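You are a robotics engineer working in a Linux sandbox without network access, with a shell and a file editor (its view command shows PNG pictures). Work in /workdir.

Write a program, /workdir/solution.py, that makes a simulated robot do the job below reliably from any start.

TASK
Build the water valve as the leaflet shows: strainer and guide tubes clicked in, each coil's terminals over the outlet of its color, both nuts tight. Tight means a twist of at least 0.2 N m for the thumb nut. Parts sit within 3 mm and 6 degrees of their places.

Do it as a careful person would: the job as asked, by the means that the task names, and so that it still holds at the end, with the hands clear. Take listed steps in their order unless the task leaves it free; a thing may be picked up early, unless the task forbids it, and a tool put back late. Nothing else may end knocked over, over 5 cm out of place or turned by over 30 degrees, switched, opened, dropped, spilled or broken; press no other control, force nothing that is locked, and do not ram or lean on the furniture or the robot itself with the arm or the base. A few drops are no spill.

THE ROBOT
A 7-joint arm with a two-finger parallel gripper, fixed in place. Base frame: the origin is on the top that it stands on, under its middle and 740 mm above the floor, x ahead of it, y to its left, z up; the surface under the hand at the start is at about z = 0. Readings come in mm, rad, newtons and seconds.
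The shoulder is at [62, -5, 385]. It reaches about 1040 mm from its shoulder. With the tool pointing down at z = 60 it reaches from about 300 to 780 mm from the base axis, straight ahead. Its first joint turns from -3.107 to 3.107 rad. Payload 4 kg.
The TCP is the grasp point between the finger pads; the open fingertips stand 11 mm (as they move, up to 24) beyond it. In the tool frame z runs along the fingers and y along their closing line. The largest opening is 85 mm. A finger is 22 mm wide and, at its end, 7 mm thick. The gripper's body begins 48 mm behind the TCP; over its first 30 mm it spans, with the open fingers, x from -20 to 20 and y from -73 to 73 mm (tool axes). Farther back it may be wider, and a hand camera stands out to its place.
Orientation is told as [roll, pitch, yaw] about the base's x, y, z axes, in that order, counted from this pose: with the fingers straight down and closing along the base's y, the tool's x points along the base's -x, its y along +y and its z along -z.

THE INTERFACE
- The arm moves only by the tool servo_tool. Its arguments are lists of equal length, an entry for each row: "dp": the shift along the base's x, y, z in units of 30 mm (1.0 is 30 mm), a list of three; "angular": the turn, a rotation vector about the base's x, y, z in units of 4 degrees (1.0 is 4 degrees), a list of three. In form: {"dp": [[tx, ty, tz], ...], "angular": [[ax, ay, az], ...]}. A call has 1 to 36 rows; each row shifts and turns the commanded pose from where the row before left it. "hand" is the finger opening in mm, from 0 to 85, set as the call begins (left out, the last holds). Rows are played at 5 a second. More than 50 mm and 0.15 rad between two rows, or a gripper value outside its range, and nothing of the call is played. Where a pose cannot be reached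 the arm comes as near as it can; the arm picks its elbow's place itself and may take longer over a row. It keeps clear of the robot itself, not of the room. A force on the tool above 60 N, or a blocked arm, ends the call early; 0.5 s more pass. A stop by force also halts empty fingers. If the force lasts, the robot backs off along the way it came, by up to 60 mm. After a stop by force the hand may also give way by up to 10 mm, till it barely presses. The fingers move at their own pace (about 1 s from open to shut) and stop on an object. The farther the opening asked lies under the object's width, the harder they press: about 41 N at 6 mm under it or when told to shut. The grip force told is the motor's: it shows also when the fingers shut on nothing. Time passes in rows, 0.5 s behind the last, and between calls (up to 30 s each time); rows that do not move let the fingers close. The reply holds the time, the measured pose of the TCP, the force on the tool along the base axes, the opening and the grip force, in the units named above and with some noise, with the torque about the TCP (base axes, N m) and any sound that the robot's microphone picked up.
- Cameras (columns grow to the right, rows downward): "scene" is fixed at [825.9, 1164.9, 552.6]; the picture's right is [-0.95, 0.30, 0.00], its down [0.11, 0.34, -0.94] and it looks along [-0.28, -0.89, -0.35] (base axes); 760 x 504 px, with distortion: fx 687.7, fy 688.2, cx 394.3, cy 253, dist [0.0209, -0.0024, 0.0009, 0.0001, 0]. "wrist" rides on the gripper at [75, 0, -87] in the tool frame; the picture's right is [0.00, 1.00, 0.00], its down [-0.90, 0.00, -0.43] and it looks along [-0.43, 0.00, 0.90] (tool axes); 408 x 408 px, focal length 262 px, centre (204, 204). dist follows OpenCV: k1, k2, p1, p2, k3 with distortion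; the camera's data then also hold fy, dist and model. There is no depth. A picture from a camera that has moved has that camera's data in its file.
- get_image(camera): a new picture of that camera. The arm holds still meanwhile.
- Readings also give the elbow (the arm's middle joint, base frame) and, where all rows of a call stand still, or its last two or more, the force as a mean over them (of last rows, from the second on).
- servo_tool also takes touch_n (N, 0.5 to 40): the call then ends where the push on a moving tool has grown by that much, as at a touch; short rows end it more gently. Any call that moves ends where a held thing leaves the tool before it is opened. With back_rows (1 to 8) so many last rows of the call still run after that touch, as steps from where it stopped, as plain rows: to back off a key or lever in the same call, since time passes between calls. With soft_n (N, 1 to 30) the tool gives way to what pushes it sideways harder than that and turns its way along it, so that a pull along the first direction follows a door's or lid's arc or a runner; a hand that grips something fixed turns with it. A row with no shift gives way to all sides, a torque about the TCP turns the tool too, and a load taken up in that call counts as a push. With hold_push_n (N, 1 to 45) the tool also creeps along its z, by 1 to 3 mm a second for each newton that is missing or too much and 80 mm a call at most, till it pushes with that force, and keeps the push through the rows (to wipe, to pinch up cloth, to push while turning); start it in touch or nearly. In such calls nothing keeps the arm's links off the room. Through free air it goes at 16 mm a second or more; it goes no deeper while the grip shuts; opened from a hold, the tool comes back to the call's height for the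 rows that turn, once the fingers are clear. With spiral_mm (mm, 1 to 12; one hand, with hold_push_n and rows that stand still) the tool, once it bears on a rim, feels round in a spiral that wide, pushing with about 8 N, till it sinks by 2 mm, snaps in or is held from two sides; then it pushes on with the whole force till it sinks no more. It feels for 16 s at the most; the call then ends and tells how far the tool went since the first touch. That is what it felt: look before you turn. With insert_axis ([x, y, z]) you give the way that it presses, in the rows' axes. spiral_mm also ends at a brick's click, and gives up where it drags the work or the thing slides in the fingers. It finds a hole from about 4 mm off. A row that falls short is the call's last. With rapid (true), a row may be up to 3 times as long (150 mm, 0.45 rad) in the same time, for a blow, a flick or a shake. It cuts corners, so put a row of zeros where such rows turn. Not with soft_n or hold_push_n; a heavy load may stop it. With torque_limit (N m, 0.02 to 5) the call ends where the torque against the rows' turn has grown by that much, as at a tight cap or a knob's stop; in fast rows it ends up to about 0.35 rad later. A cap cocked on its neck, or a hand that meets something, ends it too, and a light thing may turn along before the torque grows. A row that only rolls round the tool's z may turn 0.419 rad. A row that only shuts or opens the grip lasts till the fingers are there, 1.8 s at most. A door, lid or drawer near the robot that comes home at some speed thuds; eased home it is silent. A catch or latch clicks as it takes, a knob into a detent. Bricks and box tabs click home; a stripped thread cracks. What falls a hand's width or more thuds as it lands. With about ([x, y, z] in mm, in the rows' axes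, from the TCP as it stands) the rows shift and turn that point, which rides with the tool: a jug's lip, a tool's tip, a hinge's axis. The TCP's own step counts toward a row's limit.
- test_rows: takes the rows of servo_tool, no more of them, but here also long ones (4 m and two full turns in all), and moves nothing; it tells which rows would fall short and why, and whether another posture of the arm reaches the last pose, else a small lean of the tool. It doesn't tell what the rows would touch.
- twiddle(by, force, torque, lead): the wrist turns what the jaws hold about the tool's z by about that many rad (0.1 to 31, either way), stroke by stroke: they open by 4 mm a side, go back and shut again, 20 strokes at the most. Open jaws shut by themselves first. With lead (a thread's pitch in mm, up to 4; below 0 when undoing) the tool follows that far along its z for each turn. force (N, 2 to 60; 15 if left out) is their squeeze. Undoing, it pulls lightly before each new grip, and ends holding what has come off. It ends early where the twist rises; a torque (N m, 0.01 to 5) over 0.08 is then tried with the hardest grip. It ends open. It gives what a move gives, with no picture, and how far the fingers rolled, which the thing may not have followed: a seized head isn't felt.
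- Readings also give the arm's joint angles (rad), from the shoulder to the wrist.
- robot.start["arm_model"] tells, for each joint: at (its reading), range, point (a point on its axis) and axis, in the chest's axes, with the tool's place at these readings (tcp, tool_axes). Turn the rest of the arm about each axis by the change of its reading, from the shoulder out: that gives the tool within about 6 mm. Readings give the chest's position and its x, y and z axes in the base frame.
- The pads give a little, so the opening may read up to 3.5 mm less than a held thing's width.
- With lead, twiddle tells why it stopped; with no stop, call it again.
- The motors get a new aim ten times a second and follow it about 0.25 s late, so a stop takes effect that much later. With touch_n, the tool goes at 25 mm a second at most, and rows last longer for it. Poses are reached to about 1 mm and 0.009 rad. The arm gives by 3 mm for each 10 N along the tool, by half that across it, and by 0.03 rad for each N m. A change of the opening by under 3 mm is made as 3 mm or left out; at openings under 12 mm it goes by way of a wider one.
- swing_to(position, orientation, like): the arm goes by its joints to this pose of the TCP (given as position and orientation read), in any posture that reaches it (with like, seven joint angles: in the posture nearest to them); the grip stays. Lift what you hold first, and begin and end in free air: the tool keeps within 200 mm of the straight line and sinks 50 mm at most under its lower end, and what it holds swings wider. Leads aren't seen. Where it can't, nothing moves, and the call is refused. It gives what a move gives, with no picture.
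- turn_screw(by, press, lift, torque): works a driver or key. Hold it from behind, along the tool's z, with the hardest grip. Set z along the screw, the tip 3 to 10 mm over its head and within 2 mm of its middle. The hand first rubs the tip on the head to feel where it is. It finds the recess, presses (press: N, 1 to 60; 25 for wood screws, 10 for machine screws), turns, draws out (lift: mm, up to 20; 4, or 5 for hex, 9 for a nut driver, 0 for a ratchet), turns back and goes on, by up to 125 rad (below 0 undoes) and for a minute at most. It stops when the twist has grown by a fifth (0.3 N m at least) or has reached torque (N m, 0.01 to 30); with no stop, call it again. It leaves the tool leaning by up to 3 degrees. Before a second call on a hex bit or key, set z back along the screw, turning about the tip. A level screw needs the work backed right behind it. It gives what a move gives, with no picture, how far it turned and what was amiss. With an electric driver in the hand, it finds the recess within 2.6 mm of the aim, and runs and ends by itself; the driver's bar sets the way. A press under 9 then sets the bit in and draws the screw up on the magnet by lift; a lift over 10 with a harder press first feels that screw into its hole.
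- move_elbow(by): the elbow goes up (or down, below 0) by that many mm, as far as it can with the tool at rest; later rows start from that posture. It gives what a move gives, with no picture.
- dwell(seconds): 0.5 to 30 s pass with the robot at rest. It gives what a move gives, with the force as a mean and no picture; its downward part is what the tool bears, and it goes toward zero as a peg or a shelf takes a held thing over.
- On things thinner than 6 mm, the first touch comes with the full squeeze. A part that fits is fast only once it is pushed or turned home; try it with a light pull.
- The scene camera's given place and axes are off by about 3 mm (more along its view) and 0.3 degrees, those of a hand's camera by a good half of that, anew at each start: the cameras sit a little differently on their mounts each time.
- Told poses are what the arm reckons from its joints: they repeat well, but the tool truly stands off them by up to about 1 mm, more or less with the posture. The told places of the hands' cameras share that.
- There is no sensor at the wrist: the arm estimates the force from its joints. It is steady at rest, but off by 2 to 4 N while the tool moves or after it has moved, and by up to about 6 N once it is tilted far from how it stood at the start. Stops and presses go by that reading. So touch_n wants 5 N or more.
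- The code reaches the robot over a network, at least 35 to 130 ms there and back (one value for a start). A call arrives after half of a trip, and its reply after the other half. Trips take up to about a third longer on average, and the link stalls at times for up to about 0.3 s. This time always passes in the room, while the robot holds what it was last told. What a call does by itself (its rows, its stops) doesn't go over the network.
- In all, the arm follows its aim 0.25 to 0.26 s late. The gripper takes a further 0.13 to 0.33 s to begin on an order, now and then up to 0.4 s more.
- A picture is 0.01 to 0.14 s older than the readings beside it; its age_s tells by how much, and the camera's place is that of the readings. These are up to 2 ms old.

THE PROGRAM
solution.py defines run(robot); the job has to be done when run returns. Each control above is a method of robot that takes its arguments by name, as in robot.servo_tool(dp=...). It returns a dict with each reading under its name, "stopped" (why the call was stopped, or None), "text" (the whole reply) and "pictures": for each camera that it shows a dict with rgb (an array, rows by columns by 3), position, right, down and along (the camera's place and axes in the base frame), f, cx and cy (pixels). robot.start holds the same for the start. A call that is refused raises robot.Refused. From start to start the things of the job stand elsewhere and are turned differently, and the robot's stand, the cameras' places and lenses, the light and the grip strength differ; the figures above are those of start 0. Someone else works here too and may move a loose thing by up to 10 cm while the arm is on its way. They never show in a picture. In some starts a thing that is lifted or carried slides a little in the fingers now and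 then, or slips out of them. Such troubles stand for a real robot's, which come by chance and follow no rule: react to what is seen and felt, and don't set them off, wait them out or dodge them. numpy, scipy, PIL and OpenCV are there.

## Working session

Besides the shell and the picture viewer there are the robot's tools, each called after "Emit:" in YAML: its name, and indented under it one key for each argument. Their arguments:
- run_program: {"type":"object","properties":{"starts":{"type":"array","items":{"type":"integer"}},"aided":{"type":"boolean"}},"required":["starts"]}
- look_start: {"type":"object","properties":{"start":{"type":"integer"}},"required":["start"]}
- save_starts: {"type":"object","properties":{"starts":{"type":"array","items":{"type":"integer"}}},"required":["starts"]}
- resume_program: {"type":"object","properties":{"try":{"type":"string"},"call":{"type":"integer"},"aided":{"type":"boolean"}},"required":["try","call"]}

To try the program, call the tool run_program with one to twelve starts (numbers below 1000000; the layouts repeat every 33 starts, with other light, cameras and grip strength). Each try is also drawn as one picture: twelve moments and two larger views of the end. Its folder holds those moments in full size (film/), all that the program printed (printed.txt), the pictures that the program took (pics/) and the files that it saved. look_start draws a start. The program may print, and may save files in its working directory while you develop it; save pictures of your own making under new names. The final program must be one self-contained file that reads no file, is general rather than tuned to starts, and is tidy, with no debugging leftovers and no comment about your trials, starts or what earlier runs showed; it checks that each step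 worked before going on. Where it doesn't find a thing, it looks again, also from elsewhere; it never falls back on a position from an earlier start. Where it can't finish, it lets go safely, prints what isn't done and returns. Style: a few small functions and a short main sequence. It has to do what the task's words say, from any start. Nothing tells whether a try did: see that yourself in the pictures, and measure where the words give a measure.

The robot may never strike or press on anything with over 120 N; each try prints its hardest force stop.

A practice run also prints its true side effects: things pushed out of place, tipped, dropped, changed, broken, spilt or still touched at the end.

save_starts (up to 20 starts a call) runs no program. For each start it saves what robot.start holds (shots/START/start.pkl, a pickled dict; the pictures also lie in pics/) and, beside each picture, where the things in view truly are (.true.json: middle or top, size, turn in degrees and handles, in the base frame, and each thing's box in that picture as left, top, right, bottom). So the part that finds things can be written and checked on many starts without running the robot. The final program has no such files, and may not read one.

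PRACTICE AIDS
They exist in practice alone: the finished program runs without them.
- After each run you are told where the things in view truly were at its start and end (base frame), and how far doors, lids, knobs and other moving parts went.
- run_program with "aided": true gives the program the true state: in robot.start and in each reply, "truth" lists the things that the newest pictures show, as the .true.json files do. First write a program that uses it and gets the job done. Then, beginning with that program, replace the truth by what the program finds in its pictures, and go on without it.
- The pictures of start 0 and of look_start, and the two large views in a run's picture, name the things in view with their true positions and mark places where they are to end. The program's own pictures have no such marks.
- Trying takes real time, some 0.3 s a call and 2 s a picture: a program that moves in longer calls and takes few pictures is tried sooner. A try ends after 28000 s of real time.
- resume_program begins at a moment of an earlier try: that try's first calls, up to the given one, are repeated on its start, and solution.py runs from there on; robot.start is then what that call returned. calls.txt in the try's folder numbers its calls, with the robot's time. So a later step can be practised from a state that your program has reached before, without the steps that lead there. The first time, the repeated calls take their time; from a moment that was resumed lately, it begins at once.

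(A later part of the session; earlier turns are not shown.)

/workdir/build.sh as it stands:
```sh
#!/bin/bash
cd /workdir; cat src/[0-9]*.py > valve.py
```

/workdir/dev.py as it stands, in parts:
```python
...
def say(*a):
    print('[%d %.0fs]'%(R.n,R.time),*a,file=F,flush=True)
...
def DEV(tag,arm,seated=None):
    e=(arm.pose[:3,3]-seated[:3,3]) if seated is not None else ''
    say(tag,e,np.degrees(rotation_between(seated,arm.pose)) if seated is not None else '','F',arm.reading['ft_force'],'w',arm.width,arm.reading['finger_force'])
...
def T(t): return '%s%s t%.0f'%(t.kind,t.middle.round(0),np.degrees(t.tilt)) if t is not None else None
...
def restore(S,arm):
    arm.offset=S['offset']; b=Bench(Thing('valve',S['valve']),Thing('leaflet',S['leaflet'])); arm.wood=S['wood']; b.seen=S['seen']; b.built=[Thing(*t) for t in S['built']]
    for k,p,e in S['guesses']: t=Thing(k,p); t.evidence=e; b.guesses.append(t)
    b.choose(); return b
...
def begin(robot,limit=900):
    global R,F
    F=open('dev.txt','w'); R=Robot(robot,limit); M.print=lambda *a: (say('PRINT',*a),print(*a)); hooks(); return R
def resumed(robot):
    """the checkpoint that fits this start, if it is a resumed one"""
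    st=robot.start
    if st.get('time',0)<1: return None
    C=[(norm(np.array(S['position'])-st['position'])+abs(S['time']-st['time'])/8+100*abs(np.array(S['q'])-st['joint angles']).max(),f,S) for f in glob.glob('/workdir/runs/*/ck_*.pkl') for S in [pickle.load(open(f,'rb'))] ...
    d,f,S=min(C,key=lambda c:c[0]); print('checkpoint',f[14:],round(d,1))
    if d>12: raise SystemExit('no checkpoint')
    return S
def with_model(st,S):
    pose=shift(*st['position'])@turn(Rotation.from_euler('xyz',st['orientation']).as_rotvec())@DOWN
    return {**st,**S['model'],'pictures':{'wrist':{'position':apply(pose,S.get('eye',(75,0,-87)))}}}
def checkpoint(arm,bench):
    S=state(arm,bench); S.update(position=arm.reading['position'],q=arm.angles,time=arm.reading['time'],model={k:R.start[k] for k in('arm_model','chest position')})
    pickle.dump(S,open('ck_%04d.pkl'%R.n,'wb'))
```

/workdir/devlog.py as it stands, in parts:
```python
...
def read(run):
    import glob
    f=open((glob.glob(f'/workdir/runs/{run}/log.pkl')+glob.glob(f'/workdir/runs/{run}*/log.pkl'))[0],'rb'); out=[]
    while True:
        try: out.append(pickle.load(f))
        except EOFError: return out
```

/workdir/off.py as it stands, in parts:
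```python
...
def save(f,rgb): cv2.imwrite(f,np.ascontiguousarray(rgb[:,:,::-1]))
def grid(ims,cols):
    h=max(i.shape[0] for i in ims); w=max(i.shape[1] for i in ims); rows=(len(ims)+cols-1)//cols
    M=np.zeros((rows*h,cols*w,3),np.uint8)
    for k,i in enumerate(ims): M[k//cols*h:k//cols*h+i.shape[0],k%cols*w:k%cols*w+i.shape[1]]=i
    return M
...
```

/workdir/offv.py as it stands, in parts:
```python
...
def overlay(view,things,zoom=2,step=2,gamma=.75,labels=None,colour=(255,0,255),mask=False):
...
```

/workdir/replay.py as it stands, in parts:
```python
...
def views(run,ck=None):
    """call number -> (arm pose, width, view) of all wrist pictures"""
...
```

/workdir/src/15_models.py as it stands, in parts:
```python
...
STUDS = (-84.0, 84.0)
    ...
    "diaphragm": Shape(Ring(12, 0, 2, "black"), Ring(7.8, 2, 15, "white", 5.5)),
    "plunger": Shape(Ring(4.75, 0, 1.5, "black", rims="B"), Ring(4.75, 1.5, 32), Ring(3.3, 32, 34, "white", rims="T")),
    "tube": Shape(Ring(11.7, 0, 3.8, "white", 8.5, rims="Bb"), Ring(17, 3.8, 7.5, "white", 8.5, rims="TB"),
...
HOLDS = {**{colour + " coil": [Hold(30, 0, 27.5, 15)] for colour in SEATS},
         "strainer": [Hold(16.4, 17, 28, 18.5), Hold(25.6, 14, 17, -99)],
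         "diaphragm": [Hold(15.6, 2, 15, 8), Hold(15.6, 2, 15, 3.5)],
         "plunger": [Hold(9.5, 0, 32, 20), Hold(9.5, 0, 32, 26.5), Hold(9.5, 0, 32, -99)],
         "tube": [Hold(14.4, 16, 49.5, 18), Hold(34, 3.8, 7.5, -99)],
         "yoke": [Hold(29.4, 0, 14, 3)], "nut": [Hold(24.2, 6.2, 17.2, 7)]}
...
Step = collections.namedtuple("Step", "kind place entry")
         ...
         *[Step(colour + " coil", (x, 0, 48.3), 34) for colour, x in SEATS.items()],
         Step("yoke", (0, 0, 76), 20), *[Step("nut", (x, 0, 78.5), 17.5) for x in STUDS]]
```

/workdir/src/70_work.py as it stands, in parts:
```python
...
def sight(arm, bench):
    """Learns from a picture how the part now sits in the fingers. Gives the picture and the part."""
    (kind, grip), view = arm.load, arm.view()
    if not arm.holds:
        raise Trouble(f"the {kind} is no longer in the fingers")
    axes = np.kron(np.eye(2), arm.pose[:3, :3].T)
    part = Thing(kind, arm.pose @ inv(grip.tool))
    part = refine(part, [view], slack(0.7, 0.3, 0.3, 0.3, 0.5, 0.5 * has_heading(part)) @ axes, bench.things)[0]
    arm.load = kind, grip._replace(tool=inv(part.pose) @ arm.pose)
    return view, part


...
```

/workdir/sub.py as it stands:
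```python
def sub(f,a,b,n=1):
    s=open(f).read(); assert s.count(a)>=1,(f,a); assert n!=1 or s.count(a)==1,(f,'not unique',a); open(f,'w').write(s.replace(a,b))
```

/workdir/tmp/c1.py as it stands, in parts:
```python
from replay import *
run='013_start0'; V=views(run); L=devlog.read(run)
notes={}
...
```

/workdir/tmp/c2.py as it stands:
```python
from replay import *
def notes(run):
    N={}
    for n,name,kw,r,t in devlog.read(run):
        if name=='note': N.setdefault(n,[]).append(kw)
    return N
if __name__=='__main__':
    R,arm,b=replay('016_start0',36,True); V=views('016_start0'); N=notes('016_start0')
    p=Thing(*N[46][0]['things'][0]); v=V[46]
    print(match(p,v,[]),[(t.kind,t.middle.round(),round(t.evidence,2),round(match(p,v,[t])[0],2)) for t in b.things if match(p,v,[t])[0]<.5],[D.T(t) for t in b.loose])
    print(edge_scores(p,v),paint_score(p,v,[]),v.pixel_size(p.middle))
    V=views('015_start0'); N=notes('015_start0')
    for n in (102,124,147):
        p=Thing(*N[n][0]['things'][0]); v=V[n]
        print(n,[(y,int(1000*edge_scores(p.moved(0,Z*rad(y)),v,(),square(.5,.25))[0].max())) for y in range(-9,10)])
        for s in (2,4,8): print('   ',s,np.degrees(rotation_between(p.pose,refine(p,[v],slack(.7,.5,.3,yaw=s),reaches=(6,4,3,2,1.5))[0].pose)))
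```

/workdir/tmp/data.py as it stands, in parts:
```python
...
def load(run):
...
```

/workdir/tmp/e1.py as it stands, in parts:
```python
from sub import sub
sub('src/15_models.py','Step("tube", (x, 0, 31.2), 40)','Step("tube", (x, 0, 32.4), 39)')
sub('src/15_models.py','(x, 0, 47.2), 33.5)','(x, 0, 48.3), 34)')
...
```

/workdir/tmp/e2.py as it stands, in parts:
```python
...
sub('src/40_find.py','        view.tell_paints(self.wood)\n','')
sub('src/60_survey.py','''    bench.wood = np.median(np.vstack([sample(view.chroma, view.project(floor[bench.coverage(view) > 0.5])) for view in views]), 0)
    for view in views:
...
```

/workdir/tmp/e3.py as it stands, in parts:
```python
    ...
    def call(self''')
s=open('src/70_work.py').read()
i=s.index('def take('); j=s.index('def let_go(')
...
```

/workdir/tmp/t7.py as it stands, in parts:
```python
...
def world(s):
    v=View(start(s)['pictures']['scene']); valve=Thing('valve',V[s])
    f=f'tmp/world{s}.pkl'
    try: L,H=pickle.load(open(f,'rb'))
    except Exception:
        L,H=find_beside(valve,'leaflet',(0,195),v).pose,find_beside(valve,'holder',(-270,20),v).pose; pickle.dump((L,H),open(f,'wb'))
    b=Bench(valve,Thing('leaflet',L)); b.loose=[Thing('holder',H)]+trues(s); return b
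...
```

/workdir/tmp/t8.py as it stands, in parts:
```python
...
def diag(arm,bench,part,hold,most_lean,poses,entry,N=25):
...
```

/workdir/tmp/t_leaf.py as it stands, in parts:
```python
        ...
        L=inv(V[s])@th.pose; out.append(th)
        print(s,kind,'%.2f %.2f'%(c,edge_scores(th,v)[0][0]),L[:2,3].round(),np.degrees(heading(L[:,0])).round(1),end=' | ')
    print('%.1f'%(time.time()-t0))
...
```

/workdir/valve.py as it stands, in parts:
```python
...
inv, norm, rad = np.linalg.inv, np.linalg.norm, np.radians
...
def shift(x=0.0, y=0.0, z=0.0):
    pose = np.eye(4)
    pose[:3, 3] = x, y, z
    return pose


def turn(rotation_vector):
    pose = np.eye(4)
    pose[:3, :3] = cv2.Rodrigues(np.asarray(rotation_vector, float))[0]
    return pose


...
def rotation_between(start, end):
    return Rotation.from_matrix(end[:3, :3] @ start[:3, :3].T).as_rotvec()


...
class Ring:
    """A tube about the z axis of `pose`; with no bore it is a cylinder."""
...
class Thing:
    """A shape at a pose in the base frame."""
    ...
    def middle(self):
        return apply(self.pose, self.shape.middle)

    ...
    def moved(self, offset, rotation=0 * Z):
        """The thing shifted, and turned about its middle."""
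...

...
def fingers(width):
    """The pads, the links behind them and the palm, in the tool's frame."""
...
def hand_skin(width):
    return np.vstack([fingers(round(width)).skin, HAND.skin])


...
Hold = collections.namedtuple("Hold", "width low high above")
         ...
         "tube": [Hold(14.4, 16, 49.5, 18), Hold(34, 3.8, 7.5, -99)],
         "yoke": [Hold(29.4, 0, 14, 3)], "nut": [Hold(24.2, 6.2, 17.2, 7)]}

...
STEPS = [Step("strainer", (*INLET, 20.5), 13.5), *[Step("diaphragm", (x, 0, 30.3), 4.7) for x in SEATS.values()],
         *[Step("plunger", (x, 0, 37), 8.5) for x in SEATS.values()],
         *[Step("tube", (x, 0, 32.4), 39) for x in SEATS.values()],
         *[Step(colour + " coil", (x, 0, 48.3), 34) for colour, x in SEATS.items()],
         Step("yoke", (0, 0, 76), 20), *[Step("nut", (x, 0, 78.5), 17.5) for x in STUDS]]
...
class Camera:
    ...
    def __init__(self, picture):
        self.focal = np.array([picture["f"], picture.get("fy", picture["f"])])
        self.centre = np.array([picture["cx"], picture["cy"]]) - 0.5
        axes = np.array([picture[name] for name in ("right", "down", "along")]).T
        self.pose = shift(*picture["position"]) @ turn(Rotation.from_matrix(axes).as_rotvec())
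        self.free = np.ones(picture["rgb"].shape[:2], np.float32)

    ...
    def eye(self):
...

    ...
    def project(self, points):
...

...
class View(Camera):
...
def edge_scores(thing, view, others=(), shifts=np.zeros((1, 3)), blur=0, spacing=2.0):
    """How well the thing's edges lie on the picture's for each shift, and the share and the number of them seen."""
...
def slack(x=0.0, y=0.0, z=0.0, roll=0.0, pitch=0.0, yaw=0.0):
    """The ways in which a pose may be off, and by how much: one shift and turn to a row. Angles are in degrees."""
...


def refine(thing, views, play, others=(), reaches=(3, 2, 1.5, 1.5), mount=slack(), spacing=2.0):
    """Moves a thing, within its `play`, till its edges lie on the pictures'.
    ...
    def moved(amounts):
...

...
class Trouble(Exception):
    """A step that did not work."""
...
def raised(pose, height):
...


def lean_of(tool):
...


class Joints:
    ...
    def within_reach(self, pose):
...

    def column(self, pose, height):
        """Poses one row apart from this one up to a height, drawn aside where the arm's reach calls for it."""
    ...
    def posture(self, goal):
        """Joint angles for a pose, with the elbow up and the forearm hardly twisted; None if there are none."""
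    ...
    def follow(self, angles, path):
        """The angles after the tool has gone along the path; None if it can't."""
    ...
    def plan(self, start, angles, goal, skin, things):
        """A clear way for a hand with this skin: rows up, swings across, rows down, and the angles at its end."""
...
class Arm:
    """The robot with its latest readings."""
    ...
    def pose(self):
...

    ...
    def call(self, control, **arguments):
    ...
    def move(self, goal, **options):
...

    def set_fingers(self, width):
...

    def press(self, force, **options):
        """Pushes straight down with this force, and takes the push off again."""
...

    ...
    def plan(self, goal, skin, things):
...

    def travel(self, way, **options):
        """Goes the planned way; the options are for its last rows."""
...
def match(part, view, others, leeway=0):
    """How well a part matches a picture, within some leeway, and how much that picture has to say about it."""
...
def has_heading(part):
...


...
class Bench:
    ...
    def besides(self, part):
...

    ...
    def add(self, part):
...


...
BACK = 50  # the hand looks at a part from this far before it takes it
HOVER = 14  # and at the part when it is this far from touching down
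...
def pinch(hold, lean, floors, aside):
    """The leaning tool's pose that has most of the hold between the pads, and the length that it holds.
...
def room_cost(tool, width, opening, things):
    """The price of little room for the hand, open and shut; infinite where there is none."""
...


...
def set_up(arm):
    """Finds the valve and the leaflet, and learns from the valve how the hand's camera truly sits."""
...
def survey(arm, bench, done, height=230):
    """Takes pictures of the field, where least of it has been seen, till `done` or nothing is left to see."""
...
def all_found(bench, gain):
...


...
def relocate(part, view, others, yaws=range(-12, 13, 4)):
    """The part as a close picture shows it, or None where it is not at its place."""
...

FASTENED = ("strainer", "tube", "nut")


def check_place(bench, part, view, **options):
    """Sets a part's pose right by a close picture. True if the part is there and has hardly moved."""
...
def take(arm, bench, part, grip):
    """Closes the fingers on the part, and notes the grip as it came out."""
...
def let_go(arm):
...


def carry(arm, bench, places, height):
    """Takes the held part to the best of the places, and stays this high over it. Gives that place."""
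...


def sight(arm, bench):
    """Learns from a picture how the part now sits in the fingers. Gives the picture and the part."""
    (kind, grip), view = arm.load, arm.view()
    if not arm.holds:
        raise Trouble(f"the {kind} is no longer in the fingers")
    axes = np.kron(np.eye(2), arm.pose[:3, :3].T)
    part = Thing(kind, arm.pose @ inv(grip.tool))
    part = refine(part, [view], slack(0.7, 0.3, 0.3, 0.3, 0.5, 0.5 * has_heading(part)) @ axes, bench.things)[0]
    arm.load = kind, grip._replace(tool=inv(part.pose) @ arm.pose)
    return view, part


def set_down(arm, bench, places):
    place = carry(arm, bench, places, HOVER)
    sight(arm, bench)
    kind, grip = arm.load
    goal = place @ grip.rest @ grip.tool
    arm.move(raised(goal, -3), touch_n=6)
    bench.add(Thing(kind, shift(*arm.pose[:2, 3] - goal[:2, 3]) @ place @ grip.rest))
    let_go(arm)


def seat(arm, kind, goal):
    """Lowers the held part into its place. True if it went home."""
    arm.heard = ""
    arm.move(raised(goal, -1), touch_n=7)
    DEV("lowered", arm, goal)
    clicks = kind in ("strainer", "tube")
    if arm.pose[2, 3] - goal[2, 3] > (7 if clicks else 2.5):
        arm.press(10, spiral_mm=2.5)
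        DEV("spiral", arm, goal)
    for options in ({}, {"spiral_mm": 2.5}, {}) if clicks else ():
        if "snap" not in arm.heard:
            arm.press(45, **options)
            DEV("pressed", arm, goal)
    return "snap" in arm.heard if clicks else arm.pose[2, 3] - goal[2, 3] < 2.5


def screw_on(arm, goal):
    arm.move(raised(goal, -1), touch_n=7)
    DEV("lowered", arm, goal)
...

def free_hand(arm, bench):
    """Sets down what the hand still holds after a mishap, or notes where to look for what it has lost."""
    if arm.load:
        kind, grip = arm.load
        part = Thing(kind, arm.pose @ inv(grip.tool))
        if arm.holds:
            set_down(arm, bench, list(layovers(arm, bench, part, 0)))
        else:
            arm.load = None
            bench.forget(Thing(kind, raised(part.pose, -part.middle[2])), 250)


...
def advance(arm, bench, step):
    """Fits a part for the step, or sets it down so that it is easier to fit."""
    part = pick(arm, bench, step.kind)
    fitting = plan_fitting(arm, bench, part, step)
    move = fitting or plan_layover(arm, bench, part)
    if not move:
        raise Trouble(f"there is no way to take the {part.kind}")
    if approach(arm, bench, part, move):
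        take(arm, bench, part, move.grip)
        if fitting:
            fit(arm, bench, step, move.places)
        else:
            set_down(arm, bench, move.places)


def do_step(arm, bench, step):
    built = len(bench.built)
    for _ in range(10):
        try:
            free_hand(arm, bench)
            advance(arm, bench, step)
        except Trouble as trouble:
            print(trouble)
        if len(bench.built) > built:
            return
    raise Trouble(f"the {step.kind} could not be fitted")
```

View /workdir/tmp/a.png

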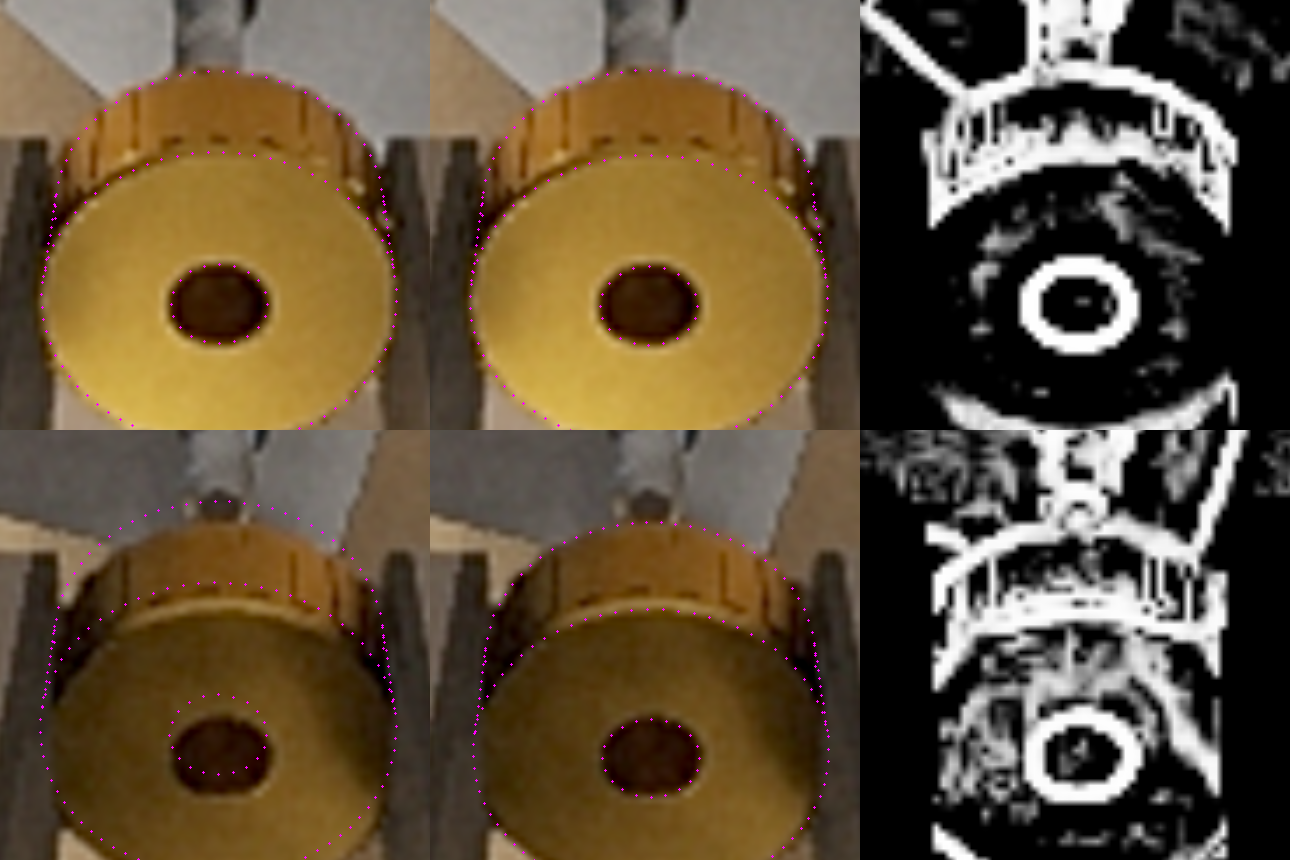

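```bash
cd /workdir; cat > tmp/e4.py <<'E'
from sub import sub
sub('src/15_models.py','Step("yoke", (0, 0, 76), 20), *[Step("nut", (x, 0, 78.5), 17.5) for x in STUDS]]','Step("yoke", (0, 0, 77), 19), *[Step("nut", (x, 0, 79.5), 16.5) for x in STUDS]]')
s=open('src/60_survey.py').read()
s+='''

def find_in_hand(part, tool, view, others):
    """The held part as the picture shows it. It may have slid or tipped between the pads, or spun a little."""
    axes, rated = tool[:3, :3].T, []
    slides = np.array([(x, 0, z) for x in np.arange(-10, 10.1, 0.5) for z in range(-4, 13, 2)])
    for pitch in range(-21, 22, 3):
        guess = part.moved(0, axes[1] * rad(pitch))
        scores = edge_scores(guess, view, others, slides @ axes)[0] - abs(slides) @ (0.005, 0, 0.015) - 0.008 * abs(pitch)
        rated.append((scores.max(), guess.moved(slides[scores.argmax()] @ axes)))
    play = np.vstack([slack(0.7, 0.3, 0.3, 0.3, 0.7) @ np.kron(np.eye(2), axes),
                      np.append(0 * Z, part.pose[:3, 2] * (0.1 if "coil" in part.kind else 0.01 * has_heading(part)))])
    return refine(max(rated, key=lambda pair: pair[0])[1], [view], play, others, (5, 3, 2, 1.5, 1.5))[0]
'''
open('src/60_survey.py','w').write(s)
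sub('src/70_work.py','''    axes = np.kron(np.eye(2), arm.pose[:3, :3].T)
    part = Thing(kind, arm.pose @ inv(grip.tool))
    part = refine(part, [view], slack(0.7, 0.3, 0.3, 0.3, 0.5, 0.5 * has_heading(part)) @ axes, bench.things)[0]
''','''    part = find_in_hand(Thing(kind, arm.pose @ inv(grip.tool)), arm.pose, view, bench.things)
''')
E
python3 tmp/e4.py; ./build.sh; cat > tmp/c4.py <<'E'
from c2 import *
import time
for run in ('010_start0','011_start0','012_start0','013_start0','015_start0','016_start0'):
    V=views(run); N=notes(run)
    for n,K in N.items():
        for k in K:
            if k['tag']=='sight': p=Thing(k['kind'],k['pose']@inv(k['tool0']))
            elif k['tag']=='show': p=Thing(*k['things'][0])
            else: continue
            v=V[n]; t=time.time(); q=find_in_hand(p,v.tool,v,[]); A=v.tool[:3,:3]
            print(run[:3],n,p.kind,(q.middle-p.middle)@A,np.degrees(rotation_between(p.pose,q.pose))@A,'%.2f %.2f'%(edge_scores(q,v)[0][0],match(q,v,[])[0]),'%.1fs'%(time.time()-t))
E
PYTHONPATH=$PYTHONPATH:tmp python3 tmp/c4.py
```

```text
011 11 strainer [ 0.    0.13 -0.03] [ 0.03 -0.27  0.  ] 0.74 0.74 0.1s
012 12 diaphragm [-0.68 -0.03 -0.02] [-0.   -0.07 -0.  ] 0.40 0.40 0.1s
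012 28 diaphragm [ 0.08 -0.05 -0.  ] [-0.   -3.05  0.  ] 0.50 0.50 0.1s
012 45 diaphragm [ 9.24 -0.11  0.  ] [0.   3.07 0.  ] 0.35 0.32 0.1s
012 61 plunger [ 3.86 -0.17 -2.  ] [-0.02  8.89 -0.  ] 0.64 0.64 0.1s
012 78 plunger [ 2.35 -0.19 -0.01] [0.04 8.82 0.  ] 0.67 0.67 0.1s
012 95 plunger [3.25 0.05 0.01] [-0.04 12.11 -0.  ] 0.52 0.48 0.0s
013 27 tube [-1.02  0.1   0.12] [-0.03 -0.74 -0.  ] 0.66 0.66 0.1s
013 60 tube [ 0.05 -0.33  0.  ] [ 0.13 -0.13 -0.  ] 0.60 0.60 0.1s
013 107 tube [-1.77 -0.16  0.04] [ 0.03 -0.34  0.  ] 0.73 0.73 0.1s
013 128 blue coil [-0.31 -0.63 -0.03] [-0.15  0.24  0.8 ] 0.65 0.65 0.2s
015 14 tube [-0.01 -0.03  0.11] [ 0.06 -0.33  0.  ] 0.42 0.42 0.1s
015 28 tube [-0.02 -0.   -0.  ] [ 0.05  0.02 -0.  ] 0.75 0.75 0.1s
015 48 tube [-0.05 -0.04  0.1 ] [-0.    3.31  0.  ] 0.51 0.51 0.1s
015 64 tube [ 1.01 -0.12 -2.02] [-0.02 -0.39  0.  ] 0.56 0.56 0.1s
015 79 tube [-0.07 -0.08  0.03] [-0.02 -0.23  0.  ] 0.74 0.74 0.1s
015 102 blue coil [ 0.03 -0.07 -0.01] [-0.11  0.26 -5.2 ] 0.72 0.72 0.2s
015 124 green coil [-0.47  0.03  0.01] [ 0.01 -2.52 -0.41] 0.57 0.57 0.2s
015 147 brown coil [-0.02  0.07  0.04] [ 0.01  0.05 -0.04] 0.69 0.69 0.2s
016 11 yoke [-0.92 -0.03  0.52] [-0.07  0.04 -0.04] 0.67 0.67 0.3s
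016 27 nut [ 0.03 -0.   -0.05] [0.01 0.33 0.  ] 0.77 0.77 0.1s
016 46 nut [-1.83  0.12 -0.  ] [ 0.04  0.33 -0.  ] 0.78 0.78 0.1s
```

```bash
cd /workdir; cat > tmp/c5.py <<'E'
from c2 import *
run='012_start0'; V=views(run); N=notes(run); ims=[]
for n in (12,28,45,61,78,95):
    k=N[n][0]; p=Thing(k['kind'],k['pose']@inv(k['tool0'])); v=V[n]; z=7
    c=(v.project(p.middle)*z).astype(int)
    ims.append(overlay(v,[p],zoom=z,step=2,mask=True)[c[1]-230:c[1]+230,c[0]-215:c[0]+215].copy())
off.save('tmp/a.png',off.grid(ims,3))
E
PYTHONPATH=$PYTHONPATH:tmp python3 tmp/c5.py
```

```text
(no output)
```

View /workdir/tmp/a.png

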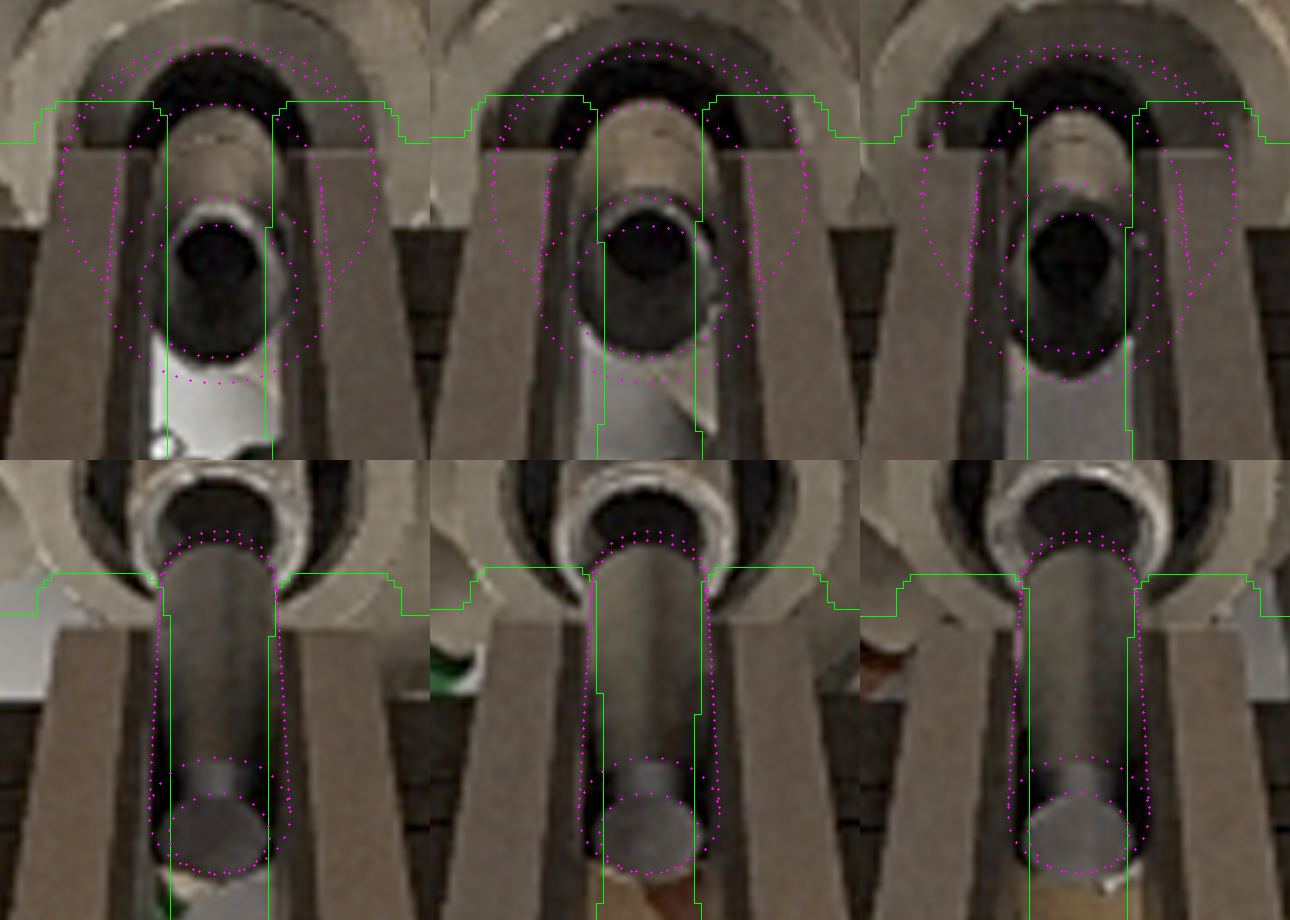

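```bash
cd /workdir; cat > tmp/c6.py <<'E'
from c2 import *
run='012_start0'; V=views(run); N=notes(run); ims=[]
for n,K in N.items():
  for k in K:
    if k['tag']=='relocate' and k['after'] is not None:
        p=Thing(k['kind'],k['after']); v=V[n]; z=9
        c=(v.project(p.middle)*z).astype(int)
        ims.append(overlay(v,[p],zoom=z,step=3)[c[1]-230:c[1]+230,c[0]-215:c[0]+215].copy())
off.save('tmp/a.png',off.grid(ims[:6],3))
E
PYTHONPATH=$PYTHONPATH:tmp python3 tmp/c6.py
```

```text
(no output)
```

View /workdir/tmp/a.png

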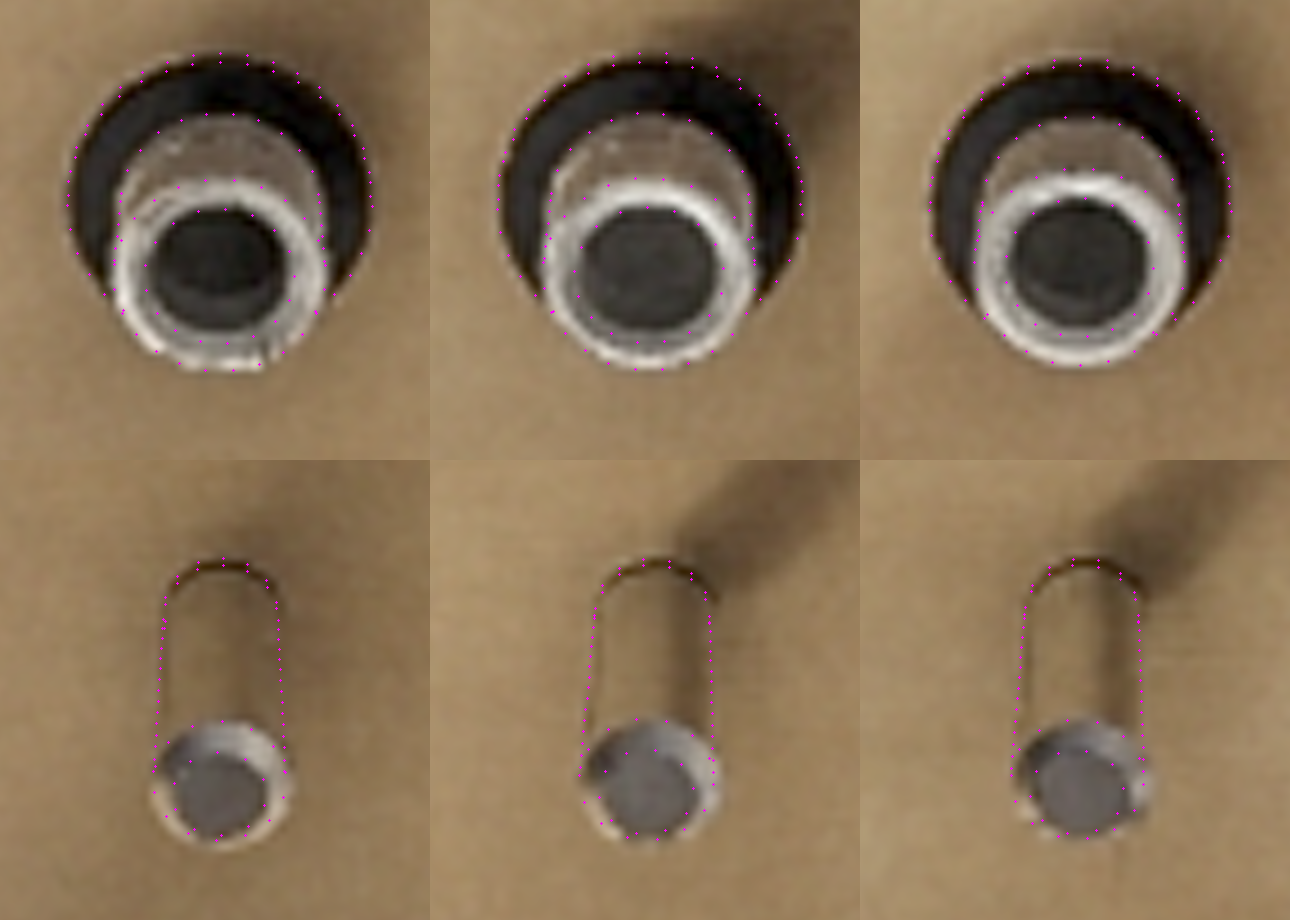

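```bash
cd /workdir; cat > tmp/e5.py <<'E'
from sub import sub
sub('src/15_models.py','Ring(4.75, 0, 1.5, "black", rims="B"), Ring(4.75, 1.5, 32)','Ring(4.75, 0, 2.3, "black", rims="B"), Ring(4.75, 2.3, 32)')
s=open('src/60_survey.py').read()
s=s[:s.index('def find_in_hand')]+'''def find_in_hand(part, tool, view, others, squash):
    """The held part as the picture shows it. It may have slid or tipped between the pads, and a soft one is squashed."""
    axes, rated = tool[:3, :3].T, []
    pinched = inv(part.pose) @ tool @ np.diag([1, squash, 1, 1]) @ inv(tool) @ part.pose
    slides = np.array([(x, 0, z) for x in np.arange(-10, 10.1, 0.5) for z in range(-4, 13, 2)])
    for pitch in range(-21, 22, 3):
        guess = Thing(part.kind, part.pose @ pinched).moved(0, axes[1] * rad(pitch))
        scores, _, count = edge_scores(guess, view, others, slides @ axes)
        scores = scores - (abs(slides) @ (0.08, 0, 0.2) + 0.1 * abs(pitch)) / np.sqrt(count + 1)
        rated.append((scores.max(), guess.moved(slides[scores.argmax()] @ axes)))
    play = np.vstack([slack(0.7, 0.3, 0.3, 0.3, 0.7) @ np.kron(np.eye(2), axes),
                      np.append(0 * Z, part.pose[:3, 2] * (0.1 if "coil" in part.kind else 0.01 * has_heading(part)))])
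    found = refine(max(rated, key=lambda pair: pair[0])[1], [view], play, others, (5, 3, 2, 1.5, 1.5))[0]
    return Thing(part.kind, found.pose @ inv(pinched)), edge_scores(found, view, others)[0][0]
'''
open('src/60_survey.py','w').write(s)
sub('tmp/c4.py',"q=find_in_hand(p,v.tool,v,[])","q,sc=find_in_hand(p,v.tool,v,[],min(1,(v.width+1)/HOLDS[p.kind][0].width))")
sub('tmp/c4.py',"edge_scores(q,v)[0][0],","sc,")
E
python3 tmp/e5.py; ./build.sh; PYTHONPATH=$PYTHONPATH:tmp python3 tmp/c4.py
```

```text
011 11 strainer [ 0.    0.13 -0.03] [ 0.03 -0.27 -0.  ] 0.74 0.74 0.1s
012 12 diaphragm [-0.49  0.04 -0.02] [ 0.01  0.03 -0.  ] 0.70 0.41 0.1s
012 28 diaphragm [ 0.35 -0.1   0.04] [-0.01 -3.1   0.  ] 0.69 0.46 0.1s
012 45 diaphragm [-0.59 -0.19  0.01] [ 0.01 -0.01 -0.  ] 0.63 0.32 0.1s
012 61 plunger [-0.62  0.01 -0.04] [-0.01 -0.03  0.  ] 0.43 0.43 0.1s
012 78 plunger [-0.26 -0.01  0.  ] [-0.01  0.19 -0.  ] 0.44 0.44 0.1s
012 95 plunger [ 2.68  0.04 -0.01] [-0.02 11.64 -0.  ] 0.46 0.46 0.1s
013 27 tube [-1.02  0.1   0.12] [-0.03 -0.74  0.  ] 0.66 0.66 0.1s
013 60 tube [ 0.05 -0.33  0.  ] [ 0.13 -0.13 -0.  ] 0.60 0.60 0.1s
013 107 tube [-1.77 -0.16  0.04] [ 0.03 -0.34  0.  ] 0.73 0.73 0.1s
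013 128 blue coil [-0.31 -0.63 -0.03] [-0.15  0.24  0.8 ] 0.65 0.65 0.2s
015 14 tube [-0.82  0.11  1.92] [ 0.05 -0.47  0.  ] 0.42 0.42 0.1s
015 28 tube [-0.02 -0.   -0.  ] [0.05 0.02 0.  ] 0.75 0.75 0.1s
015 48 tube [-0.05 -0.04  0.1 ] [-0.    3.31  0.  ] 0.51 0.51 0.1s
015 64 tube [ 1.01 -0.12 -2.02] [-0.02 -0.39 -0.  ] 0.56 0.56 0.1s
015 79 tube [-0.07 -0.08  0.03] [-0.02 -0.23  0.  ] 0.74 0.74 0.1s
015 102 blue coil [ 0.03 -0.07 -0.01] [-0.11  0.26 -5.2 ] 0.72 0.72 0.2s
015 124 green coil [-0.47  0.03  0.01] [ 0.01 -2.52 -0.41] 0.57 0.57 0.2s
015 147 brown coil [-0.02  0.07  0.04] [ 0.01  0.05 -0.04] 0.69 0.69 0.2s
016 11 yoke [-0.92 -0.03  0.52] [-0.07  0.04 -0.04] 0.67 0.67 0.3s
016 27 nut [ 0.03 -0.   -0.05] [ 0.01  0.33 -0.  ] 0.77 0.77 0.1s
016 46 nut [-1.83  0.12 -0.  ] [0.04 0.33 0.  ] 0.78 0.78 0.1s
```

```bash
cd /workdir; cat > tmp/e6.py <<'E'
from sub import sub
sub('src/60_survey.py','+ 0.1 * abs(pitch))','+ 0.2 * abs(pitch))')
sub('src/15_models.py','"nut": [Hold(24.2, 6.2, 17.2, 7)]}','"nut": [Hold(24.2, 6.2, 17.2, 4)]}')
s=open('src/15_models.py').read()
s+='''
# A light push leaves these parts so far above their places; they are then pressed or screwed home.
PROUD = {"strainer": 5, "tube": 3, "nut": 6}
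TIGHT = 0.35  # N m
'''
open('src/15_models.py','w').write(s)
s=open('src/70_work.py').read()
s=s.replace('\nFASTENED = ("strainer", "tube", "nut")\n\n','')
i=s.index('def sight('); j=s.index('def free_hand(')
s=s[:i]+'''def sight(arm, bench):
    """Learns from a picture how the part now sits in the fingers. Gives the picture and the part."""
    (kind, grip), view = arm.load, arm.view()
    if not arm.holds:
        raise Trouble(f"the {kind} is no longer in the fingers")
    squash = min(1, (arm.width + 1) / grip.width)
    part, score = find_in_hand(Thing(kind, arm.pose @ inv(grip.tool)), arm.pose, view, bench.things, squash)
    arm.load = kind, grip._replace(tool=inv(part.pose) @ arm.pose)
    return view, part


def set_down(arm, bench, places):
    place = carry(arm, bench, places, HOVER)
    sight(arm, bench)
    kind, grip = arm.load
    goal = place @ grip.rest @ grip.tool
    arm.move(raised(goal, -3), touch_n=6)
    bench.add(Thing(kind, shift(*arm.pose[:2, 3] - goal[:2, 3]) @ place @ grip.rest))
    let_go(arm)


def seat(arm, kind, goal):
    """Lowers the held part into its place. True if it went in, and with a snap where it has to click."""
    arm.heard, level = "", goal[2, 3] + PROUD.get(kind, 0) + 2.5
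    arm.move(raised(goal, -1), touch_n=7)
    DEV("lowered", arm, goal)
    if arm.pose[2, 3] > level:
        arm.press(10, spiral_mm=2.5)
        DEV("spiral", arm, goal)
    if kind not in ("strainer", "tube") or arm.pose[2, 3] > level:
        return arm.pose[2, 3] < level
    for options in ({}, {"spiral_mm": 2.5}, {}):
        if "snap" not in arm.heard:
            arm.press(45, **options)
            DEV("pressed", arm, goal)
    return "snap" in arm.heard


def fit(arm, bench, step, places):
    """Puts the held part into the valve, lets go of it and looks whether it sits right."""
    place = carry(arm, bench, places, step.entry + HOVER)
    for _ in range(4):
        view, part = sight(arm, bench)
        valve = refine(bench.valve, [view], slack(1.5, 1.5, 1, 0.2, 0.2, 0.3), [part, *bench.built, *bench.loose])[0]
        DEV("valve %s" % (valve.pose - bench.valve.pose)[:3, 3], arm)
        part, grip = Thing(step.kind, valve.pose @ inv(bench.valve.pose) @ place), arm.load[1]
        goal = part.pose @ grip.tool
        if room_cost(raised(goal, 2), grip.width, grip.width + 6, bench.things) == np.inf:
            raise Trouble(f"the {step.kind} has slid too far in the fingers")
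        arm.move(raised(goal, step.entry + 3))
        if seat(arm, step.kind, goal):
            if step.kind == "nut" and lean_of(arm.pose) < 0.035:
                arm.load = None
                return part
            released = arm.pose
            let_go(arm)
            found = relocate(part, arm.view(), bench.things)
            if step.kind in PROUD or found and norm(rotation_between(part.pose, found.pose)) < rad(2.5):
                return part
            tool = inv((found or part).pose) @ released
            take(arm, bench, found or part, grip._replace(take=tool, tool=tool))
            if not found:
                let_go(arm)
                return part
        arm.move(raised(goal, step.entry + HOVER))
    raise Trouble(f"the {step.kind} does not go home")


def best_arc(arm, bench, nut):
    """The longest run of tool poses that goes clockwise round the nut with reach and room."""
    hold, runs = HOLDS["nut"][0], []

    def usable(pose):
        return (arm.joints.within_reach(pose) and arm.joints.posture(pose) is not None
                and room_cost(pose, hold.width, hold.width + 12, bench.besides(nut)) < np.inf)

    for lean in rad([0, -20, 20, -30, 30]):
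        tool = pinch(hold, lean, ((0, 0, 1, 0),), 0)[0]
        poses = [nut.pose @ turn(-Z * spin) @ tool for spin in rad(range(0, 720, 6))]
        runs += [list(run)[:30] for good, run in itertools.groupby(poses, usable) if good]
    return max(runs, key=len, default=[])


def turn_by_strokes(arm, arc):
    """Turns a nut with a leaning hand, to and fro along the arc. True once two strokes running have met the twist."""
    width, stalled = HOLDS["nut"][0].width, False
    for _ in range(600 // len(arc)):
        arm.set_fingers(width - 6)
        stopped = arm.play([raised(pose, -0.05 * row) for row, pose in enumerate(arc[1:])], torque_limit=TIGHT)
        reached = int(np.argmin([norm(rotation_between(arm.pose, pose)) for pose in arc]))
        DEV("stroke %d/%d M%s" % (reached, len(arc), arm.reading["moment"]), arm, arc[reached])
        arm.set_fingers(width + 12)
        if stopped and stalled and reached < 6:
            return True
        stalled = stopped
        arm.play(arc[reached::-1])
    return False


def twiddle(arm):
    """Turns a nut with the wrist. True once it has run down and the twist has risen."""
    rolled = 0
    for _ in range(8):
        stopped = arm.call("twiddle", by=31, force=20, torque=TIGHT, lead=1)
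        rolled += arm.reading["fingers rolled"]
        if stopped and "twist" in stopped and rolled > 20:
            return True
    return False


def tighten(arm, bench, nut):
    """Screws down a nut that sits on its stud. The hand may still be holding it, upright."""
    if not arm.holds:
        arc = best_arc(arm, bench, nut)
        if len(arc) < 4:
            raise Trouble("there is no room to turn the nut")
        start = arc[0] if lean_of(arc[0]) > 0.1 else raised(arc[len(arc) // 2], PROUD["nut"])
        arm.travel(arm.plan(start @ shift(z=-BACK), hand_skin(36), bench.things), hand=36.0)
        arm.move(start)
    tight = twiddle(arm) if lean_of(arm.pose) < 0.1 else turn_by_strokes(arm, arc)
    arm.move(arm.pose @ shift(z=-BACK))
    relocate(nut, arm.view(), bench.besides(nut))
    if not tight:
        raise Trouble("the nut does not get tight")


'''+s[j:]
s=s.replace('''            fit(arm, bench, step, move.places)
''','''            bench.built.append(fit(arm, bench, step, move.places))
''').replace('''        if len(bench.built) > built:
            return
''','''        if len(bench.built) > built:
            return step.kind == "nut" and tighten(arm, bench, bench.built[-1])
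''')
open('src/70_work.py','w').write(s)
E
python3 tmp/e6.py; ./build.sh; cat > solution.py <<'E'
import sys; sys.path.insert(0,'/workdir')
import dev as D, valve as M, traceback, json, pickle
from valve import *
def mode(robot):
    for k,m in json.load(open('/workdir/tmp/modes.json')).items():
        p=pickle.load(open(f'/workdir/shots/{k}/start.pkl','rb'))['pictures']['scene']['position']
        if 'scene' in robot.start['pictures'] and norm(np.array(p)-robot.start['pictures']['scene']['position'])<1: return m
def run(robot):
    m=mode(robot); S=D.resumed(robot); robot=D.begin(robot,1500)
    if S: robot.start=D.with_model(robot.start,S)
    arm=Arm(robot)
    try:
        if S: bench=D.restore(S,arm)
        else:
            bench=M.set_up(arm); D.say('offset',arm.offset[:3,3],np.degrees(rotation_between(np.eye(4),arm.offset)).round(2))
            M.survey(arm,bench,lambda gain:all_found(bench,gain))
            D.say('found',[D.T(t)+' e%.2f'%t.evidence for t in bench.loose])
        for step in STEPS[len(bench.built):] if not m else STEPS[-3:]:
            arm.call('dwell',seconds=.5); D.checkpoint(arm,bench); D.say('=== STEP',step.kind,step.place)
            M.do_step(arm,bench,step)
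            if m=='torque' and step.kind=='nut':
                arm.move(arm.pose@shift(z=BACK))
                for t in (.35,.5,.7,1,1.5): arm.call('twiddle',by=3,force=20,torque=t,lead=1)
                arm.move(arm.pose@shift(z=-BACK)); break
        D.say('DONE'); arm.play(arm.joints.column(arm.pose,260))
    except Exception as e:
        print(repr(e)); traceback.print_exc(file=D.F)
E
echo '{"9":"nut","26":"nut","5":"torque"}' > tmp/modes.json
cat > tmp/c7.py <<'E'
from offv import *
import sys,time; sys.path.insert(0,'tmp')
from t7 import world
for s in (9,26,1,3,21,0):
    b=world(s); arm=Arm(types.SimpleNamespace(start=start(s))); b.loose=[]
    b.built=[Thing(st.kind,b.valve.pose@shift(*st.place)) for st in STEPS]
    for nut in b.built[-2:]:
        t=time.time(); arc=best_arc(arm,b,nut); q=arm.joints.posture(arc[0]); q1=arm.joints.follow(q,arc)
        print(s,norm(nut.middle[:2]).round(),len(arc),np.degrees(lean_of(arc[0])).round(),(inv(nut.pose)@arc[0])[:3,3],'cam up' if arc[0][2,0]>0 else 'cam down',q,q1,bool(arm.plan(arc[0]@shift(z=-BACK),hand_skin(36),b.things)),'%.1f'%(time.time()-t))
E
python3 tmp/c7.py
```

```text
9 379.0 30 0.0 [-0.    0.   28.07] cam down [ 0.3   0.64 -0.    2.28  0.    0.23  0.49] [ 0.79  0.72  0.68  2.29 -1.09  0.49 -1.46] True 3.6
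9 249.0 30 30.0 [-6.42 -4.66 30.95] cam down [0.94 0.81 0.51 2.51 0.17 0.24 0.73] [-0.4   0.82  0.55  2.5  -1.18  0.81  0.47] True 1.7
26 436.0 30 0.0 [-0.    0.   28.07] cam down [ 0.4   0.69 -0.    2.09  0.    0.37  0.39] [ 0.91  0.8   0.75  2.11 -0.98  0.63 -1.71] True 3.9
26 293.0 30 20.0 [-2.99 -4.12 31.18] cam down [0.93 0.71 0.49 2.5  0.09 0.12 1.11] [ 0.16  0.74  0.62  2.46 -1.23  0.73  0.27] True 2.1
1 343.0 30 0.0 [-0.    0.   28.07] cam down [-0.31  0.61 -0.    2.39  0.    0.14  1.09] [ 0.11  0.67  0.57  2.41 -1.19  0.37 -0.74] True 3.2
1 294.0 30 0.0 [ 0.    0.   28.07] cam down [-0.94  0.6  -0.    2.49  0.    0.05  1.71] [-0.66  0.62  0.37  2.5  -1.33  0.22  0.03] True 3.1
3 377.0 30 0.0 [-0.    0.   28.07] cam down [-0.17  0.63 -0.    2.29  0.    0.22  0.95] [ 0.32  0.72  0.67  2.31 -1.1   0.48 -0.99] True 3.5
3 306.0 30 0.0 [ 0.    0.   28.07] cam down [-0.72  0.61 -0.    2.48  0.    0.06  1.5 ] [-0.43  0.63  0.4   2.49 -1.31  0.24 -0.2 ] True 3.2
21 369.0 30 0.0 [ 0.    0.   28.07] cam down [-0.18  0.63 -0.    2.31  0.    0.2   0.95] [ 0.3   0.71  0.65  2.33 -1.11  0.46 -0.96] True 3.7
21 299.0 30 0.0 [ 0.    0.   28.07] cam down [-0.75  0.6  -0.    2.49  0.    0.04  1.53] [-0.49  0.62  0.35  2.5  -1.34  0.2  -0.14] True 3.0
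0 444.0 30 0.0 [ 0.    0.   28.07] cam down [ 0.02  0.69 -0.    2.07  0.    0.38  0.76] [ 0.54  0.81  0.75  2.09 -0.97  0.64 -1.35] True 4.2
0 342.0 30 0.0 [ 0.    0.   28.07] cam down [-0.39  0.61 -0.    2.39  0.    0.14  1.17] [ 0.03  0.67  0.58  2.41 -1.18  0.37 -0.66] True 3.4
```

```bash
cd /workdir; python3 - <<'E'
from sub import sub
sub('src/70_work.py','''        runs += [list(run)[:30] for good, run in itertools.groupby(poses, usable) if good]
    return max(runs, key=len, default=[])
''','''        runs += [list(run) for good, run in itertools.groupby(poses, usable) if good]
        if runs and not lean:
            break
    longest = max(runs, key=len, default=[])
    return longest[max(0, len(longest) // 2 - 12):][:24]
''')
E
./build.sh; python3 tmp/c7.py | head -4
```

```text
9 379.0 24 0.0 [-0.    0.   28.07] cam down [ 0.3   0.64 -0.    2.28  0.    0.23  1.22] [ 0.68  0.68  0.52  2.29 -0.95  0.39 -0.24] True 1.0
9 249.0 24 30.0 [-7.55 -2.45 30.95] cam down [0.69 0.77 0.35 2.39 0.23 0.43 0.48] [-0.4   0.77  0.36  2.39 -0.88  0.71  0.29] True 1.5
26 436.0 24 0.0 [-0.    0.   28.07] cam down [ 0.4   0.69 -0.    2.09  0.    0.37  1.23] [ 0.81  0.75  0.59  2.1  -0.84  0.54 -0.38] True 0.7
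26 293.0 24 30.0 [-6.42 -4.66 30.95] cam down [0.9  0.78 0.36 2.3  0.27 0.48 0.56] [-0.01  0.8   0.43  2.24 -0.84  0.84  0.19] True 1.9
```

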